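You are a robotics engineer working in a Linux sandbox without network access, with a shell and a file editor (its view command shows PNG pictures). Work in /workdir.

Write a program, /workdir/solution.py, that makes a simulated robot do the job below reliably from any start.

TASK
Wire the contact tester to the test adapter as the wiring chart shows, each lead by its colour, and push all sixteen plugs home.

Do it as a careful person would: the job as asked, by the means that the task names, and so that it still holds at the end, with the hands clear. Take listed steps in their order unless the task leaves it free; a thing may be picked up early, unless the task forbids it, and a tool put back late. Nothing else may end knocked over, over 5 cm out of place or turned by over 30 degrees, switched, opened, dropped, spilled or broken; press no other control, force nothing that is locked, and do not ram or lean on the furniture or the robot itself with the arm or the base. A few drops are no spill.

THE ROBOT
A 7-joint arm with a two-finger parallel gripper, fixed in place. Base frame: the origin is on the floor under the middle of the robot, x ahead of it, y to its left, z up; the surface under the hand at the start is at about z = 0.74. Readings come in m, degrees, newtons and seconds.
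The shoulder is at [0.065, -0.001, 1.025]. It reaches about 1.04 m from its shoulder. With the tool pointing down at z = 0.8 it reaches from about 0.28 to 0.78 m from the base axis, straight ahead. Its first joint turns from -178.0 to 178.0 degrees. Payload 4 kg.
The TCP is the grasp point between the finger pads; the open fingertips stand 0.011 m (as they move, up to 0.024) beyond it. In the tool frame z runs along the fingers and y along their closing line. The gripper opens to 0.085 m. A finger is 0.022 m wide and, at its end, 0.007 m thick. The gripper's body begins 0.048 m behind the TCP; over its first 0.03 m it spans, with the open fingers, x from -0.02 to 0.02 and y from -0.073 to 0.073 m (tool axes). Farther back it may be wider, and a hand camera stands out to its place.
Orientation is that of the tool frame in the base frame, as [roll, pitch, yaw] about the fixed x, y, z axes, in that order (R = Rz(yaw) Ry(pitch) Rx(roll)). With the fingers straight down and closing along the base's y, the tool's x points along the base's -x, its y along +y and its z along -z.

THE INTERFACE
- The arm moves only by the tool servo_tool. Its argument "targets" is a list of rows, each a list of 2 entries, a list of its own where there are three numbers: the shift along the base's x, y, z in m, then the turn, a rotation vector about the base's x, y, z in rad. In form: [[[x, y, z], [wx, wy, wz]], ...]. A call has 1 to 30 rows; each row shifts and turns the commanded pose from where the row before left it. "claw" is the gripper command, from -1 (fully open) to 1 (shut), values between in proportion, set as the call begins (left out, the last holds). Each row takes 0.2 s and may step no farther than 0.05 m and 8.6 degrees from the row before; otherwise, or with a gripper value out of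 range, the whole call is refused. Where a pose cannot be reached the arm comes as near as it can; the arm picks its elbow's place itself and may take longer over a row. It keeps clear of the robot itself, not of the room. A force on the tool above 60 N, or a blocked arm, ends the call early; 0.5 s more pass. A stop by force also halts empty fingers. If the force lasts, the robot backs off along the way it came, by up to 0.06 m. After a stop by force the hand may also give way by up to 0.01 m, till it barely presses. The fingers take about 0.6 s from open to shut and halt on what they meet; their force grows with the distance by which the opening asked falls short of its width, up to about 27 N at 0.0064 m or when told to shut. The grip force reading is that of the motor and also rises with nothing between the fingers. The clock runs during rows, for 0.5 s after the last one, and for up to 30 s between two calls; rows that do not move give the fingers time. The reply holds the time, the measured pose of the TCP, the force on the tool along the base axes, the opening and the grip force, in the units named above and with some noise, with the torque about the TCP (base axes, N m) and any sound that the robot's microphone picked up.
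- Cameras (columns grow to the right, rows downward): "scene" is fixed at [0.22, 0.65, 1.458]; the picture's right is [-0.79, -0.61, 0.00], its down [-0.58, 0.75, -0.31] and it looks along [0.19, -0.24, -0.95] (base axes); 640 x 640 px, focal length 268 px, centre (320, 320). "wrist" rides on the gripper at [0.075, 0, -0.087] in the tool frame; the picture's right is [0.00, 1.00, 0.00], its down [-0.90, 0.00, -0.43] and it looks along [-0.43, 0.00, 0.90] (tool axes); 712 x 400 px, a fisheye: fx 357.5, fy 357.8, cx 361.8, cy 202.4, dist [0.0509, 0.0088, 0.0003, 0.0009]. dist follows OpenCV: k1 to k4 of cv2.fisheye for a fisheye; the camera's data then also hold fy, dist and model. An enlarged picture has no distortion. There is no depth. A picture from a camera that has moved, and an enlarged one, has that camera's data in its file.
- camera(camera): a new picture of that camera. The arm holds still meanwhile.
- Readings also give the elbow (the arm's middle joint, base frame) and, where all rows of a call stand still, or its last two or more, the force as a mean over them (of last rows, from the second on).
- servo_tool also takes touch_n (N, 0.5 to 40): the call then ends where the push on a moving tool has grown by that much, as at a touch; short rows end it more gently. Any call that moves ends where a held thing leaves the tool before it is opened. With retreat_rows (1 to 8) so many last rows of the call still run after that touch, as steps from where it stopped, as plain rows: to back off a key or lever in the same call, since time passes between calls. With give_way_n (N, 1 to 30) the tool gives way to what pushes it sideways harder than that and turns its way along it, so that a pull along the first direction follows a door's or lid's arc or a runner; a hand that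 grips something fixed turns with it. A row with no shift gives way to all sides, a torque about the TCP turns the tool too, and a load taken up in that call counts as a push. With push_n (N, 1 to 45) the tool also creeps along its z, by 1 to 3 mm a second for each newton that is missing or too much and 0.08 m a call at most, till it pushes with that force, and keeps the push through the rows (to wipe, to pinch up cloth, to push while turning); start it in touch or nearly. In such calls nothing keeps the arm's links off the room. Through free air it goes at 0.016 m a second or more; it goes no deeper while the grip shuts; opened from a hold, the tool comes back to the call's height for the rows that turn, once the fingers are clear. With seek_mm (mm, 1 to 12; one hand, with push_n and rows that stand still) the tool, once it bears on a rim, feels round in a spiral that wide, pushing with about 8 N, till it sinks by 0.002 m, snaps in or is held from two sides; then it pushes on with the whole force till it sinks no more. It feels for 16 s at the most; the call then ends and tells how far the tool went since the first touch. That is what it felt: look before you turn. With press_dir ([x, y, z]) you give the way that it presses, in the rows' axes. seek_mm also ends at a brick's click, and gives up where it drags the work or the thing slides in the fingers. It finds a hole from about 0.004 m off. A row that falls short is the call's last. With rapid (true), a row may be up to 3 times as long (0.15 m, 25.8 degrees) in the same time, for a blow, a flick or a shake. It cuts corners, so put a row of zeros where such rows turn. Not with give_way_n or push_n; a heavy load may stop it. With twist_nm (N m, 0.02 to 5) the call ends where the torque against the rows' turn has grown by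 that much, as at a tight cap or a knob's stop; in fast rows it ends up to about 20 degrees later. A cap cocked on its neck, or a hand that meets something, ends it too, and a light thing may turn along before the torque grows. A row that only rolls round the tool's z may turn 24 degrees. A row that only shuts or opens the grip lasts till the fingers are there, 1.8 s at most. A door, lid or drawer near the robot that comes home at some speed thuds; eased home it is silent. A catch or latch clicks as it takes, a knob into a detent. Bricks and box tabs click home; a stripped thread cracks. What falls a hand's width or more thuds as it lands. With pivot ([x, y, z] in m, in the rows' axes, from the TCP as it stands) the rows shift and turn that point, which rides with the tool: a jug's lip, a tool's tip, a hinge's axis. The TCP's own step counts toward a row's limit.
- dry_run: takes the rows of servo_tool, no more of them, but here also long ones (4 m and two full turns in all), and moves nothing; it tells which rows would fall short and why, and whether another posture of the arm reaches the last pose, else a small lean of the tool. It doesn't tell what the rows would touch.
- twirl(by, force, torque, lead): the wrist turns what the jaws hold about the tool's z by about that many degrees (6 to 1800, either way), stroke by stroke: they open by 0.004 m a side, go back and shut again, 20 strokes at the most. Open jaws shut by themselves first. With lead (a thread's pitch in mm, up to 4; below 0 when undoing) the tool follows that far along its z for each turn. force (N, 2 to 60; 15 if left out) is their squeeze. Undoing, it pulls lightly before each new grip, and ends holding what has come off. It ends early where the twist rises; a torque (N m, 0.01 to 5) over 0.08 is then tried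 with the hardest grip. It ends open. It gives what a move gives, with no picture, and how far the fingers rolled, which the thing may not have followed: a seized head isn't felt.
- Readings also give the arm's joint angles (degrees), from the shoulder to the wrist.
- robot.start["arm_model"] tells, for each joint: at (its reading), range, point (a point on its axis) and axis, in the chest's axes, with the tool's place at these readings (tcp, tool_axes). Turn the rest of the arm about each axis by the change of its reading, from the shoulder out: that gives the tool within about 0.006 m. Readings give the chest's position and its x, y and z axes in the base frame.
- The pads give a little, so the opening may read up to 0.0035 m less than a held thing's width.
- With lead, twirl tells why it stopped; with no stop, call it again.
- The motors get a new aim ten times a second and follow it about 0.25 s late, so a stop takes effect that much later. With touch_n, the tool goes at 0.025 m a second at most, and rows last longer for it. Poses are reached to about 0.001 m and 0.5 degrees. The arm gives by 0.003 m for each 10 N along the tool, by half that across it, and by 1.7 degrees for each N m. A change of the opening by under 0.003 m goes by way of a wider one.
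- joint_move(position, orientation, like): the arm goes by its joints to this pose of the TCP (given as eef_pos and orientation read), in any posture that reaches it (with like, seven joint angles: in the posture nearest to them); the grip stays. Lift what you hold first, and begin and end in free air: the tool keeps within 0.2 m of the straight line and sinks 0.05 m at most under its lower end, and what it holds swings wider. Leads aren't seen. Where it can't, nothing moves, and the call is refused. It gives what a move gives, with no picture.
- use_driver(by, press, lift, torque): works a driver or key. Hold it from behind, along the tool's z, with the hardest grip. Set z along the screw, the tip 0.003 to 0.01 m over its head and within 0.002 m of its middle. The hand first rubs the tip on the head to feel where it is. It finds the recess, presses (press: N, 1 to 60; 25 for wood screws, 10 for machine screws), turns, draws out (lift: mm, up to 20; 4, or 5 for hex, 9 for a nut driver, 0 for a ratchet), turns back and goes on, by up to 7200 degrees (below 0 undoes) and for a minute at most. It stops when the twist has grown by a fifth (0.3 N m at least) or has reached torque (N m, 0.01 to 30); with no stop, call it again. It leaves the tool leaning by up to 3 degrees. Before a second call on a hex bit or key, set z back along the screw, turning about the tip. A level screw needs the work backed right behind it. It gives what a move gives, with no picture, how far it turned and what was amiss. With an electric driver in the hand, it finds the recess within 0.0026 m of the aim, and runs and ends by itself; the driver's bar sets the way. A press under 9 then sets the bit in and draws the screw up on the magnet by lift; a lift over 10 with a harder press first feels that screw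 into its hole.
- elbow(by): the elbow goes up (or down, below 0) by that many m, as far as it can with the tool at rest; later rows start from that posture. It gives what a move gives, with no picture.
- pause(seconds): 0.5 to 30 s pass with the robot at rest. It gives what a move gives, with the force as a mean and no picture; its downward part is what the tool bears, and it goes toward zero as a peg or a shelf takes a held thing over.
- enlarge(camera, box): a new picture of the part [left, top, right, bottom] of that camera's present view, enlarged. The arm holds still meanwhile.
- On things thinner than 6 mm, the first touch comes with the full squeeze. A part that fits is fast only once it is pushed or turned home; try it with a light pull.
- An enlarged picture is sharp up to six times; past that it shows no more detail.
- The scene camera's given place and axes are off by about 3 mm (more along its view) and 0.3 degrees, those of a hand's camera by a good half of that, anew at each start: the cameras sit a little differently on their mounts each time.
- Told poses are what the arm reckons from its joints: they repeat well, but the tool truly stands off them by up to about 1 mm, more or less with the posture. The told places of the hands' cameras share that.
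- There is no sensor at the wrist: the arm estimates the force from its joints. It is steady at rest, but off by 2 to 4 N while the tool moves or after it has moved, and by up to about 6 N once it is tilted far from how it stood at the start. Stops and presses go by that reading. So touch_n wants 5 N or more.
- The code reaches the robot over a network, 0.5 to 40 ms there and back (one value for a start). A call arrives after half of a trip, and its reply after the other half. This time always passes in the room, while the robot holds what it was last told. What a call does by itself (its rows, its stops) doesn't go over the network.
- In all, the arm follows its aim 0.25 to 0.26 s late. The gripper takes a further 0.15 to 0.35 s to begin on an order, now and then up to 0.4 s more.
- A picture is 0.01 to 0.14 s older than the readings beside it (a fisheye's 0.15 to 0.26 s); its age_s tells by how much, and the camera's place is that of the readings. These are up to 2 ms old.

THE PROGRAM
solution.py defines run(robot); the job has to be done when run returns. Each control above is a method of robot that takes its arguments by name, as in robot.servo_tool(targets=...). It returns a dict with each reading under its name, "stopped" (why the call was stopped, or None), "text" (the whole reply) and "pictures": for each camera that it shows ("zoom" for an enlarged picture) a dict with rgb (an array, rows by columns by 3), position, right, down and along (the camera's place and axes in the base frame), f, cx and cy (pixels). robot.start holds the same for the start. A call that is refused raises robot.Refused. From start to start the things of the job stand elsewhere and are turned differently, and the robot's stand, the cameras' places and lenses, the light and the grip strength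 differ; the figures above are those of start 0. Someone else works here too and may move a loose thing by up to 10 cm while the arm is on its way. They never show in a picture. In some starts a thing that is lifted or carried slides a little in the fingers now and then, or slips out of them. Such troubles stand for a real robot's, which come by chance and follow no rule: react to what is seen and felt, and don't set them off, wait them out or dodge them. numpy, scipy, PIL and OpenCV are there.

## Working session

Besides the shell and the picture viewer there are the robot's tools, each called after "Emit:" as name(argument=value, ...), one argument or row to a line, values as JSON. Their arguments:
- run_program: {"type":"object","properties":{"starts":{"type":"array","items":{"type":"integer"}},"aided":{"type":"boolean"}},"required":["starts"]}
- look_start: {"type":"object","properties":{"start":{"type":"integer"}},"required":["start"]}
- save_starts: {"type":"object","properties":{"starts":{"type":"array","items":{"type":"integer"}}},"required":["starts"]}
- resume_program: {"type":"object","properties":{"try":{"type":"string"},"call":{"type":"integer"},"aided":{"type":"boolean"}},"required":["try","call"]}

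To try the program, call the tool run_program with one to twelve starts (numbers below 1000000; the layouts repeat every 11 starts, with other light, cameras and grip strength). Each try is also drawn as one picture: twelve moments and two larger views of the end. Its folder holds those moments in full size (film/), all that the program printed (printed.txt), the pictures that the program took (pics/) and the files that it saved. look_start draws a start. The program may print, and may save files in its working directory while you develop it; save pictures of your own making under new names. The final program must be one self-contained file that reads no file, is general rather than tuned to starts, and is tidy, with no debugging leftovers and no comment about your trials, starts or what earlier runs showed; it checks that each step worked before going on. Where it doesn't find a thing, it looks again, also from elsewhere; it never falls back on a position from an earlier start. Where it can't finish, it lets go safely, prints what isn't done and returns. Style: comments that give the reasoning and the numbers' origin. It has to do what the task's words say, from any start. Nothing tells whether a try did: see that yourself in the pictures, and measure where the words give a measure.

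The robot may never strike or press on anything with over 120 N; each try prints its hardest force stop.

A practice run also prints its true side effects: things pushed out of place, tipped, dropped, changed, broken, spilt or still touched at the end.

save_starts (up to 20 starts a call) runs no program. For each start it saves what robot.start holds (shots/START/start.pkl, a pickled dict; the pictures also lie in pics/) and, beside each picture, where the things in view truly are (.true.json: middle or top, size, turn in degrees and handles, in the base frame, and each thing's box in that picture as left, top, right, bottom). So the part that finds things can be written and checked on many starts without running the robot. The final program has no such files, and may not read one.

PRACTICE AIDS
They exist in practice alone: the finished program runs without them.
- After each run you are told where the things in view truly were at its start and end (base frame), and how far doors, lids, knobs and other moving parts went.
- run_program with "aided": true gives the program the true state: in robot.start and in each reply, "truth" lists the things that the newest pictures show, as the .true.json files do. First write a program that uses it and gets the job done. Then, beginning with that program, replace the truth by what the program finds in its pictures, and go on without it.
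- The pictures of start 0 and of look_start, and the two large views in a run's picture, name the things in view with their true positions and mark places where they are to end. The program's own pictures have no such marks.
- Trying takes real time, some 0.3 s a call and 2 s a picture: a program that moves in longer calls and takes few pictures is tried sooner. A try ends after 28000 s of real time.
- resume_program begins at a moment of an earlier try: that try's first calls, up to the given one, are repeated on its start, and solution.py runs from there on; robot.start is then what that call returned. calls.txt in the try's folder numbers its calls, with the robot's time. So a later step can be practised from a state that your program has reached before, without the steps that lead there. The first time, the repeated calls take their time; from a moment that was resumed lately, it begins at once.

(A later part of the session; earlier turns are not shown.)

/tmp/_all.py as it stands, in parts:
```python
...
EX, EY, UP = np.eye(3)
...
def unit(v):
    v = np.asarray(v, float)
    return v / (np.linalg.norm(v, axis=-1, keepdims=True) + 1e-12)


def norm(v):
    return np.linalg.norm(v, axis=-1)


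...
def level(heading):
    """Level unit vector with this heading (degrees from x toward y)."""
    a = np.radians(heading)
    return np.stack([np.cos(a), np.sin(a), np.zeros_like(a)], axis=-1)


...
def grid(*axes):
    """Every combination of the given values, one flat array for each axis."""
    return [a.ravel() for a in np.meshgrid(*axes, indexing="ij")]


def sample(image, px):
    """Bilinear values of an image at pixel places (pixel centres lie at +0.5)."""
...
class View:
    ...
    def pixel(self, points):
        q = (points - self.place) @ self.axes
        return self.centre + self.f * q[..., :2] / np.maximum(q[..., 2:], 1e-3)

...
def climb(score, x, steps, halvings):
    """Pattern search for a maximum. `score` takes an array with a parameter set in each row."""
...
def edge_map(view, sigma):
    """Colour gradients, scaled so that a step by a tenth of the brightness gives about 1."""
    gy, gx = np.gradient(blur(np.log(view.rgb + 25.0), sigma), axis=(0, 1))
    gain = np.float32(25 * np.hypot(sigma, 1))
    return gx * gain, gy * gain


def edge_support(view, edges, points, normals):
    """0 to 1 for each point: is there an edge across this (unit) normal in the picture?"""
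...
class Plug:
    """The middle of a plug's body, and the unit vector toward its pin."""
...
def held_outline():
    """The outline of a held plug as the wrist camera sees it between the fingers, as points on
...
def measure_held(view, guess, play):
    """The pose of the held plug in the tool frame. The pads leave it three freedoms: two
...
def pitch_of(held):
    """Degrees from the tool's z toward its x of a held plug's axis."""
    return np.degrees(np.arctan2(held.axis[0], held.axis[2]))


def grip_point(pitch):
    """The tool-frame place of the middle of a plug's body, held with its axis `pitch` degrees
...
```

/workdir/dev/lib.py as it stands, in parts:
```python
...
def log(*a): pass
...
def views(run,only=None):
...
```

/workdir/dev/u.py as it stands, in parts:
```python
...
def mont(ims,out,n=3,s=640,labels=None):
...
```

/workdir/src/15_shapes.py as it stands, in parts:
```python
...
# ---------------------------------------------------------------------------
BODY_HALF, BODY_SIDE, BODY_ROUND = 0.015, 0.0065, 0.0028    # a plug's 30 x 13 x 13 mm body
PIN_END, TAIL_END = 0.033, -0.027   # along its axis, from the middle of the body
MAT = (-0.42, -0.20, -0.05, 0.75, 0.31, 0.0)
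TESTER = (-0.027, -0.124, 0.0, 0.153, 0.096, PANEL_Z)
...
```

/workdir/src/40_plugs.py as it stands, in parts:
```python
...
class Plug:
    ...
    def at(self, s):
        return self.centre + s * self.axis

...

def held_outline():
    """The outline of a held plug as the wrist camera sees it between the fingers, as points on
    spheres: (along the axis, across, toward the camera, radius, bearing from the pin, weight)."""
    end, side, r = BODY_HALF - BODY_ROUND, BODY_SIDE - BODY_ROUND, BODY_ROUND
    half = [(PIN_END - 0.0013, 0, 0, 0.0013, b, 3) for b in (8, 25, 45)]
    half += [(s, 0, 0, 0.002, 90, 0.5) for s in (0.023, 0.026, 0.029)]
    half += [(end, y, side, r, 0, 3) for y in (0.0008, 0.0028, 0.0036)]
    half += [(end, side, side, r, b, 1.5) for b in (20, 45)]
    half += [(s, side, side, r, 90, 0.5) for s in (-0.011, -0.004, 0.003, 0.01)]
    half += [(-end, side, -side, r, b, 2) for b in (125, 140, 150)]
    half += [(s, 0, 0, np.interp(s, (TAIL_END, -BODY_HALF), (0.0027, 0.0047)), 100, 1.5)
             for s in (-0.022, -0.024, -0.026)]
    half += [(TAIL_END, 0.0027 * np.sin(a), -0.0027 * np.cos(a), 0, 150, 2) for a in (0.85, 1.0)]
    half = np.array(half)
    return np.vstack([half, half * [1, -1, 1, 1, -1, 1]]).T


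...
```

```bash
cd /workdir; grep "^\[163 " runs/010_start17/log.txt | cut -c1-200; cd dev; cat > g8.py <<'EOF'
from lib import *
def outline_px(view,held):
    p,R=view.tool;eye=(view.place-p)@R
    s,y,h,radius,bearing,weight=(row[:,None] for row in held_outline())
    sp=held.centre+s*held.axis+y*EY+h*np.cross(EY,held.axis)
    sight=unit(sp-eye);ahead=unit(np.cross(EY,sight))
    n=np.cos(np.radians(bearing))*ahead+np.sin(np.radians(bearing))*np.cross(sight,ahead)
    return view.pixel(p+(sp+radius*n)@R.T)
ims=[]
for r,n in [('010_start0',193),('010_start17',144),('010_start3',195)]:
    v=views(r,{n})[n]
    g=Plug(grip_point(30),np.array([.5,0,.866]))
    h=measure_held(v,g,1);print(h.centre,pitch_of(h),g.centre)
    im=cv2.resize(v.rgb,None,fx=2.5,fy=2.5,interpolation=cv2.INTER_CUBIC)
    for q in outline_px(v,h): cv2.circle(im,tuple((q*2.5).round().astype(int).tolist()),2,(255,255,0),-1)
    ims.append(im[320:1580,640:1140].copy())
mont(ims,'../pics/a.png',3,500)
EOF
python3 g8.py
```

```text
[163 235/231]   close Plug([-56.9  64.6   6.5] h91 up0 s0.89) 0.8957
[163 235/231]   grasp Plug([-56.9  64.6   6.5] h91 up0 s0.89) pitch 35 skew 40 lean 0 lift 0.0 ease 0.5373 cost 11.0303
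[163 235/231] ROUTE tight -0.5601
[-0.0092 -0.0003  0.022 ] 32.06337584329834 [-0.0065 -0.      0.0218]
[-0.0081 -0.0003  0.0231] 33.20929143355999 [-0.0065 -0.      0.0218]
[-0.0093 -0.0003  0.0217] 33.20929143355999 [-0.0065 -0.      0.0218]
```

View /workdir/pics/a.png

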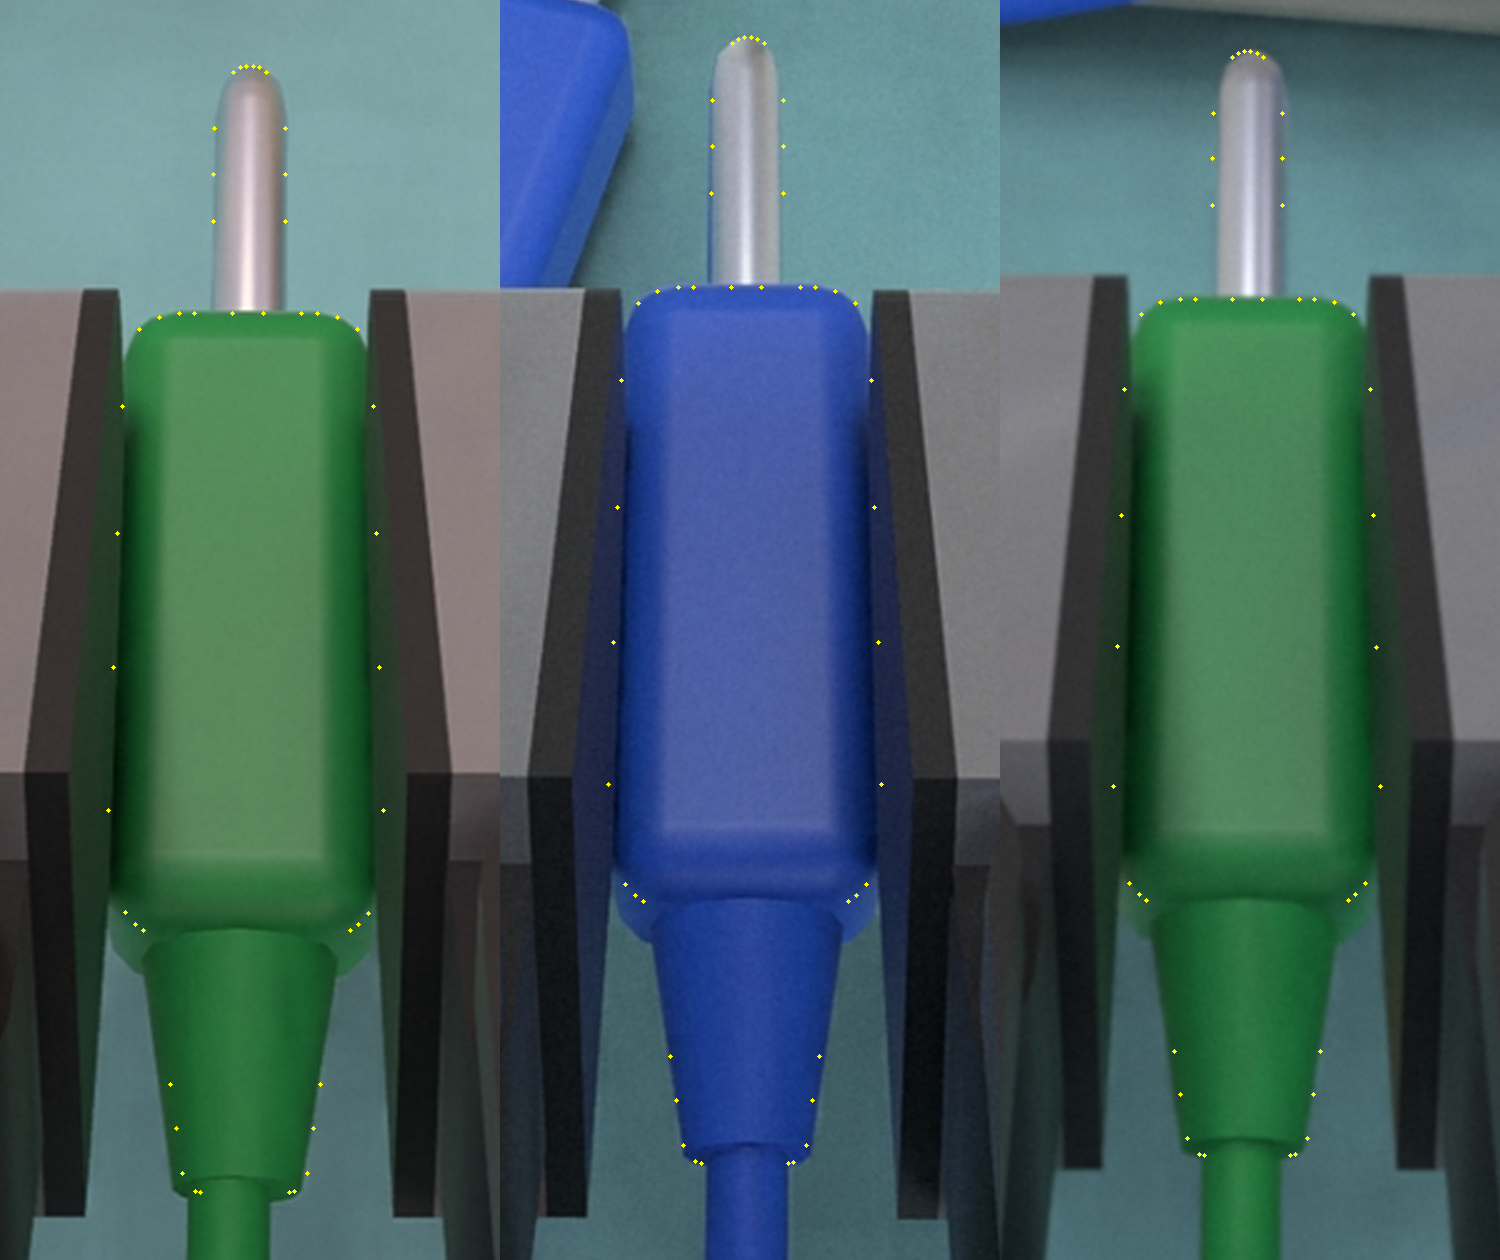

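```bash
cd /workdir/dev; cat > g9.py <<'EOF'
from lib import *
ims=[]
for r,n,c,h in [('010_start0',18,(.4432,-.0157),-178),('010_start0',57,(.4147,-.0708),-71),('010_start0',188,(-.1168,-.1222),13),('010_start0',65,(.52,-.09),-50)]:
    v=views(r,{n})[n]
    c=np.array([*c,.0065]);a=level(np.array(h*1.));b=np.cross(UP,a)
    s,w=np.meshgrid(np.arange(-.036,.04,.00005),np.arange(-.01,.01,.00005))
    im=sample(v.rgb,v.pixel(c+s[...,None]*a+w[...,None]*b)).copy()
    for k in range(-35,40):
        x=int((k+36)*20);cv2.line(im,(x,0),(x,22 if k%5==0 else 10),(0,0,0),1);cv2.line(im,(x,197),(x,203),(255,255,0),1)
        if k%5==0: cv2.putText(im,str(k),(x-8,40),0,.5,(0,0,0))
    e=v.place-c;print(e@a,e@b,e[2])
    ims.append(im)
mont(ims,'../pics/a.png',1,1520)
EOF
python3 g9.py
```

```text
0.046376678186912886 -0.001742726497696414 0.17930984664360083
0.07432985844809822 -0.00011005669878836537 0.16309279897124965
-0.05416317231039025 -0.0016477868847923638 0.1781054497038386
-0.05243533409810517 -0.0010547321767297808 0.128807050372158
```

View /workdir/pics/a.png

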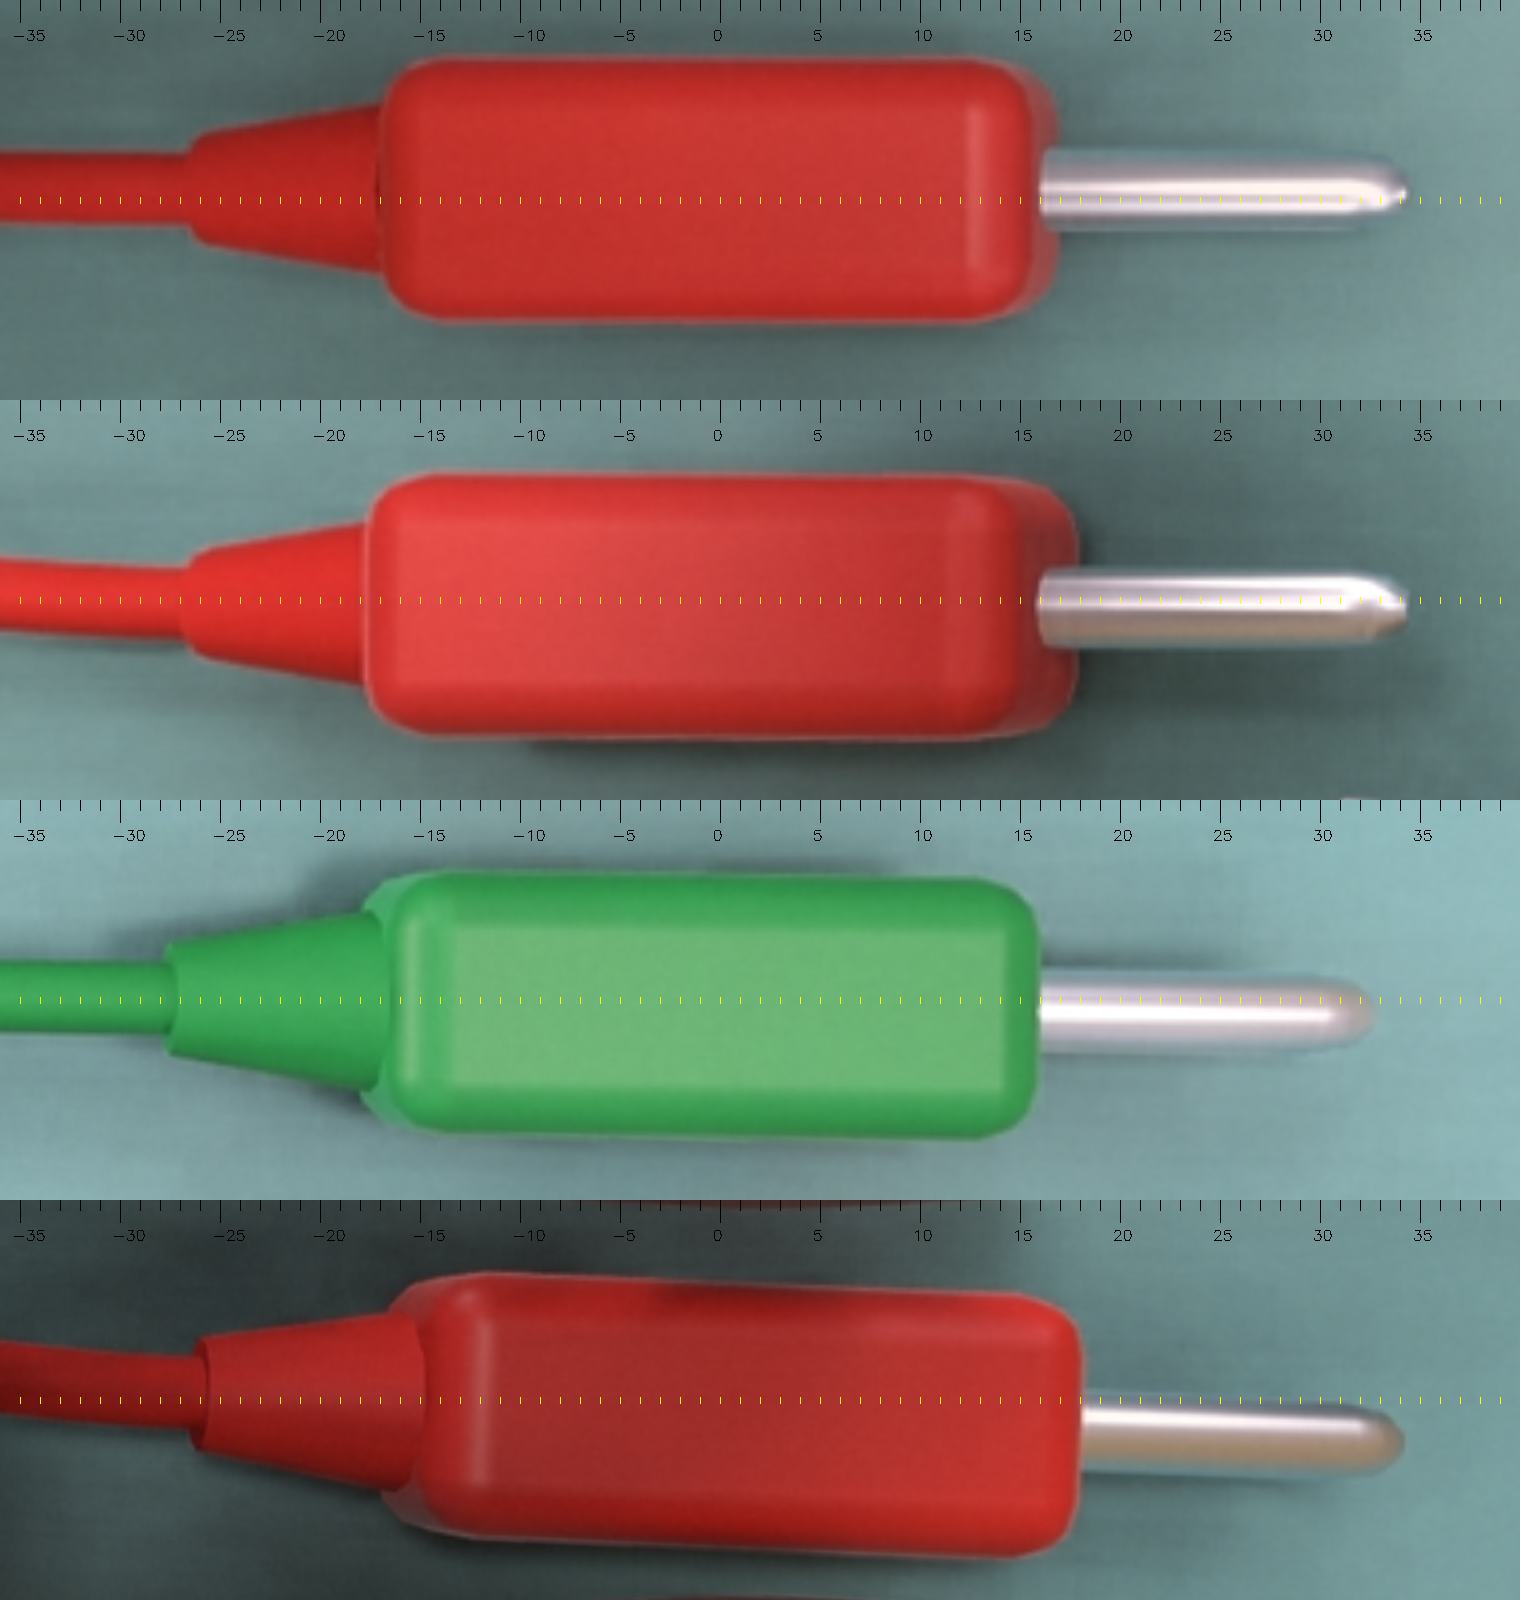

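```bash
cd /workdir && python3 - <<'EOF'
p='src/15_shapes.py'; s=open(p).read()
s=s.replace("BODY_HALF, BODY_SIDE, BODY_ROUND = 0.015, 0.0065, 0.0028    # a plug's 30 x 13 x 13 mm body","BODY_HALF, BODY_SIDE, BODY_ROUND = 0.016, 0.0065, 0.003     # a plug's 32 x 13 x 13 mm body")
s=s.replace("PIN_END, TAIL_END = 0.033, -0.027 ","PIN_END, TAIL_END = 0.034, -0.026 ")
s=s.replace("MAT = (-0.42, -0.20, -0.05,","MAT = (-0.42, -0.20, -1.0,")
open(p,'w').write(s)

p='src/40_plugs.py'; s=open(p).read()
s=s[:s.index('def held_outline')]+'''def pitched(pitch):
    """Tool-frame unit vector, `pitch` degrees from the tool's z toward its x."""
    return level(pitch)[..., [1, 2, 0]]


def pitch_of(held):
    return np.degrees(np.arctan2(held.axis[0], held.axis[2]))


def held_outline(roll):
    """The outline of a held plug as the wrist camera sees it from behind, as points on spheres:
    (along the axis, across, toward the camera, radius, bearing from the pin, weight). The pads
    hide the body's flanks. `roll` is how far it is turned from lying flat against them."""
    half = [(PIN_END - 0.0014, 0, 0, 0.0013, b, 3) for b in (8, 25, 45)]
    half += [(s, 0, 0, 0.0019, 90, 0.7) for s in (0.023, 0.026, 0.029)]
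    half += [(s, 0, 0, np.interp(s, (TAIL_END, -BODY_HALF), (0.00275, 0.0045)), 100, 1.5)
             for s in (-0.020, -0.0225, -0.025)]
    half += [(TAIL_END, 0.00275 * np.sin(a), -0.00275 * np.cos(a), 0, 150, 2) for a in (0.9, 1.05)]
    points = half + [(s, -y, h, radius, -b, weight) for s, y, h, radius, b, weight in half]
    end, r = BODY_HALF - BODY_ROUND, BODY_ROUND
    corners = (BODY_SIDE - r) * np.sqrt(2) * level(roll + np.array([45.0, 135, 225, 315]))[:, :2]
    slant = 0.4     # cosine of the angle between the line of sight and the axis
    for b in (20, 45, -20, -45, 130, 150, -130, -150):
        across, ahead = np.sin(np.radians(b)), np.cos(np.radians(b))
        points.append((np.sign(ahead) * end, *corners[np.argmax(corners @ [across, slant * ahead])], r, b, 1.5))
    tilt = -np.degrees(np.arctan(slant * np.tan(np.radians(roll))))
    points += [(end, *q, r, tilt, 3) for q in np.linspace(corners[0], corners[1], 6)]
    return np.array(points).T


def measure_held(view, guess, play, depth_known=False):
    """The pose of the held plug in the tool frame. The pads leave it two shifts and a swivel;
    the place of its tip and the apparent lengths of pin and body fix these. `play` scales how
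    far from the guess it is sought."""
    p, R = view.tool
    eye, start = (view.place - p) @ R, guess.at(PIN_END)
    away = unit((start - eye) * [1, 0, 1])
    doubt = np.array([0.012, 0.0005 if depth_known else 0.004, 8, 0.003, 0.2]) * play

    def pose(x):
        tip = start + x[:, :1] * np.cross(EY, away) + x[:, 1:2] * away + x[:, 3:4] * EY
        axis = unit(pitched(pitch_of(guess) + x[:, 2]) + (guess.axis[1] + x[:, 4:]) * EY)
        return tip - PIN_END * axis, axis

    def score(x, edges, outline):
        s, y, h, radius, bearing, weight = (row[:, None] for row in outline)
        centre, axis = (a[:, None] for a in pose(x))
        toward = unit(np.cross(EY, axis))
        spheres = centre + s * axis + y * np.cross(axis, toward) + h * toward
        sight = unit(spheres - eye)
        across = unit(np.cross(sight, axis))
        normals = np.cos(np.radians(bearing)) * np.cross(across, sight) + np.sin(np.radians(bearing)) * across
        support = edge_support(view, edges, p + (spheres + radius * normals) @ R.T, normals @ R.T)
        return support @ weight[:, 0] / weight.sum() - 0.02 * norm(x / doubt) ** 2

    mm = 0.001 * view.f / norm(guess.centre - eye)
    coarse, fine = edge_map(view, 0.35 * mm), edge_map(view, 0.13 * mm)
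    tries = np.column_stack(grid(*[np.arange(-round(n * play), round(n * play) + 1) * step for n, step
                                   in [(10, 0.0005), (2, 0.002), (3, 2.5)]], [0], [0]))
    # A plug caught by two edges holds the fingers wider apart.
    roll = 45 - np.degrees(np.arccos(np.clip(view.opening / (2 * BODY_SIDE), 1, np.sqrt(2)) / np.sqrt(2)))
    results = []
    for outline in map(held_outline, (roll, -roll) if roll > 5 else (0,)):
        for x in tries[np.argsort(-score(tries, coarse, outline))[:6]]:
            x, _ = climb(lambda x: score(x, coarse, outline), x, [0.0002, 0.0007, 1.2, 0.0003, 0.01], 0)
            results.append(climb(lambda x: score(x, fine, outline), x, [0.0001, 0.0005, 0.9, 0.0001, 0.004], 2))
    x, value = max(results, key=lambda result: result[1])
    return Plug(*(a[0] for a in pose(x[None])), value)


'''
open(p,'w').write(s)
EOF
cd dev; cat > g8.py <<'EOF'
from lib import *
import re,time
for r in ['010_start0','010_start3','010_start17']:
    L=[l for l in open('../runs/'+r+'/log.txt') if ' held ' in l or ' push ' in l]
    V=views(r)
    for l in L:
        if 'push' in l: print('      ',l[:80].strip());continue
        n=int(l[1:].split()[0]);v=V[n]
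        g=Plug(grip_point(30),pitched(np.array(31.)))
        t=time.time();h=measure_held(v,g,1)
        m=re.search(r'held \[(.*?)\] (\S+)',l);old=np.array(m[1].split(),float)/1000+0.033*pitched(np.array(float(m[2])))
        print(r,n,(h.centre*1000).round(1),round(pitch_of(h),1),round(h.axis[1],3),round(h.score,2),'tip shift',(v.tool[1]@(h.at(PIN_END)-old)*1000).round(1),round(time.time()-t,2))
EOF
python3 g8.py
```

```text
010_start0 30 [-7.  -0.4 23.6] 31.9 -0.002 0.8 tip shift [ 1.  -0.2  1.6] 0.21
010_start0 36 [-7.  -0.5 23.8] 34.8 -0.001 0.79 tip shift [-0.2 -0.3  0.1] 0.17
       [42 59/57]   push [ -0.4037   0.7113 -22.0825] [ 2.1066  5.9449 -6.1   ] snap Tr
010_start0 69 [-11.3  -0.4  21.8] 31.8 -0.018 0.77 tip shift [0.7 0.6 1.3] 0.2
010_start0 77 [-11.5  -0.5  21.9] 32.5 -0.01 0.78 tip shift [ 2.2 -0.9  1.5] 0.14
       [86 121/119]   push [ -5.0001   1.5798 -20.1688] [-1.7013  1.6928  3.    ] snap
010_start0 102 [-10.1  -0.5  17. ] 28.0 0.0 0.65 tip shift [-0.1 -0.   0.2] 0.4
010_start0 107 [-10.7  -0.3  17.7] 32.3 0.003 0.76 tip shift [ 1.4 -0.9  1.1] 0.25
       [128 171/179]   push [ -5.2828   2.5667 -18.5822] [0.4197 1.8395 2.5   ] snap Tr
010_start0 152 [-1.6 -0.7 22.1] 29.4 -0.01 0.19 tip shift [ 1.   2.9 -5.1] 0.29
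010_start0 161 [-5.4 -0.9 23.2] 29.7 -0.014 0.35 tip shift [-3.   6.7  1.3] 0.15
       [164 223/240]   push [ -0.6332   1.9496 -21.4614] [ 4.2472 -1.828   1.4   ]  Tru
010_start0 193 [-9.  -0.3 20.1] 31.5 0.011 0.72 tip shift [-0.4 -0.4  0.9] 0.14
010_start0 200 [-9.3 -0.3 20.5] 32.7 0.002 0.8 tip shift [ 0.2 -0.4  0.3] 0.15
       [203 282/295]   push [ -3.5663   1.7899 -21.007 ] [ 1.145  -5.5126 27.3   ] snap
010_start0 230 [-7.2 -0.3 18.5] 26.0 0.005 0.71 tip shift [1.3 1.6 3.2] 0.15
010_start0 239 [-7.5 -0.4 18.9] 27.6 -0.006 0.82 tip shift [ 1.4 -2.5  2.2] 0.14
       [248 348/363]   push [ -3.3297   5.8271 -20.7852] [-2.7582  0.2053 24.2   ] snap
010_start3 20 [-6.1 -0.4 22.8] 35.7 0.0 0.74 tip shift [-0.   0.1  0.1] 0.12
010_start3 27 [-6.5 -0.3 23.3] 37.5 -0.008 0.79 tip shift [ 0.1  0.3 -0.2] 0.13
       [30 48/50]   push [ -1.8663   2.1775 -17.8243] [-0.6358 -0.3547  4.    ] snap Tr
010_start3 111 [-9.4 -0.3 17.9] 32.2 0.003 0.71 tip shift [ 0.  -0.2  0.1] 0.13
010_start3 118 [-10.   -0.3  18.5] 32.6 0.009 0.78 tip shift [-0.4 -0.1  0.1] 0.14
       [121 183/164]   push [ -0.9594   1.3145 -18.3055] [1.1299 0.8505 1.5   ] snap Tr
010_start3 195 [-9.5 -0.3 20.5] 33.0 0.009 0.76 tip shift [-0.1 -0.5  0.3] 0.12
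010_start3 200 [-10.2  -0.4  21.3] 34.2 0.004 0.76 tip shift [ 0.1 -0.  -0. ] 0.13
       [203 301/270]   push [ -3.1273   1.8936 -18.0476] [-1.3464  1.624   0.6   ] snap
010_start3 231 [-7.1 -0.2 17.6] 23.6 0.001 0.74 tip shift [-0.1  0.   0. ] 0.12
010_start3 239 [-8.  -0.3 18.7] 26.3 -0.004 0.78 tip shift [ 2.2 -2.9  3. ] 0.14
       [260 380/358]   push [ -4.6472   5.3312 -20.2444] [-1.061   0.2103  0.5   ] snap
010_start17 38 [-8.8  0.5 20.1] 30.6 0.007 0.23 tip shift [ 2.2 -1.6  4.2] 0.24
010_start17 44 [-7.7 -0.1 19.5] 28.2 0.03 0.27 tip shift [-2.5 -1.4  2.1] 0.15
010_start17 93 [-7.1 -0.4 20.5] 30.8 0.0 0.69 tip shift [ 0.2 -0.   0.4] 0.14
010_start17 98 [-7.4 -0.3 20.8] 32.7 0.011 0.8 tip shift [-0.6  0.2  0.3] 0.13
       [101 147/143]   push [  0.1286   1.4137 -19.2454] [-4.1026 -7.3531 20.7   ] snap
010_start17 144 [-8.3 -0.3 21.8] 32.8 -0.005 0.71 tip shift [-0.2  0.1  0.3] 0.14
010_start17 149 [-8.6 -0.3 22.1] 33.4 -0.007 0.8 tip shift [0.1 0.  0. ] 0.13
       [152 221/215]   push [ -2.6302   1.926  -21.7489] [-0.9204 -5.8688 21.    ] snap
010_start17 168 [-5.6 -0.3 25.2] 37.6 0.009 0.74 tip shift [ 0.4 -0.2 -0.3] 0.14
010_start17 176 [-5.3 -0.2 24.9] 37.1 0.001 0.81 tip shift [-0.1  0.1 -0.2] 0.11
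       [179 259/262]   push [ -1.0872   1.8324 -22.6573] [-3.3245 -5.8684 20.2   ] snap
010_start17 196 [-7.8 -0.3 22. ] 32.8 -0.007 0.69 tip shift [-0.2  0.3  0.5] 0.15
010_start17 202 [-8.5  0.1 23.4] 33.3 -0.022 0.59 tip shift [ 0.5 -0.3  0.3] 0.13
       [205 294/299]   push [ -2.7228   3.6637 -19.7047] [-1.3446 -5.5859 22.8   ] snap
010_start17 237 [-6.1 -0.3 20. ] 30.2 -0.008 0.68 tip shift [ 0.4 -0.1  0.2] 0.15
010_start17 248 [-6.3 -0.3 20.1] 31.4 -0.004 0.82 tip shift [ 0.4 -1.   0.6] 0.12
       [251 366/368]   push [ -1.4706   3.5141 -19.4338] [-3.537  -7.6361 23.6   ] snap
```

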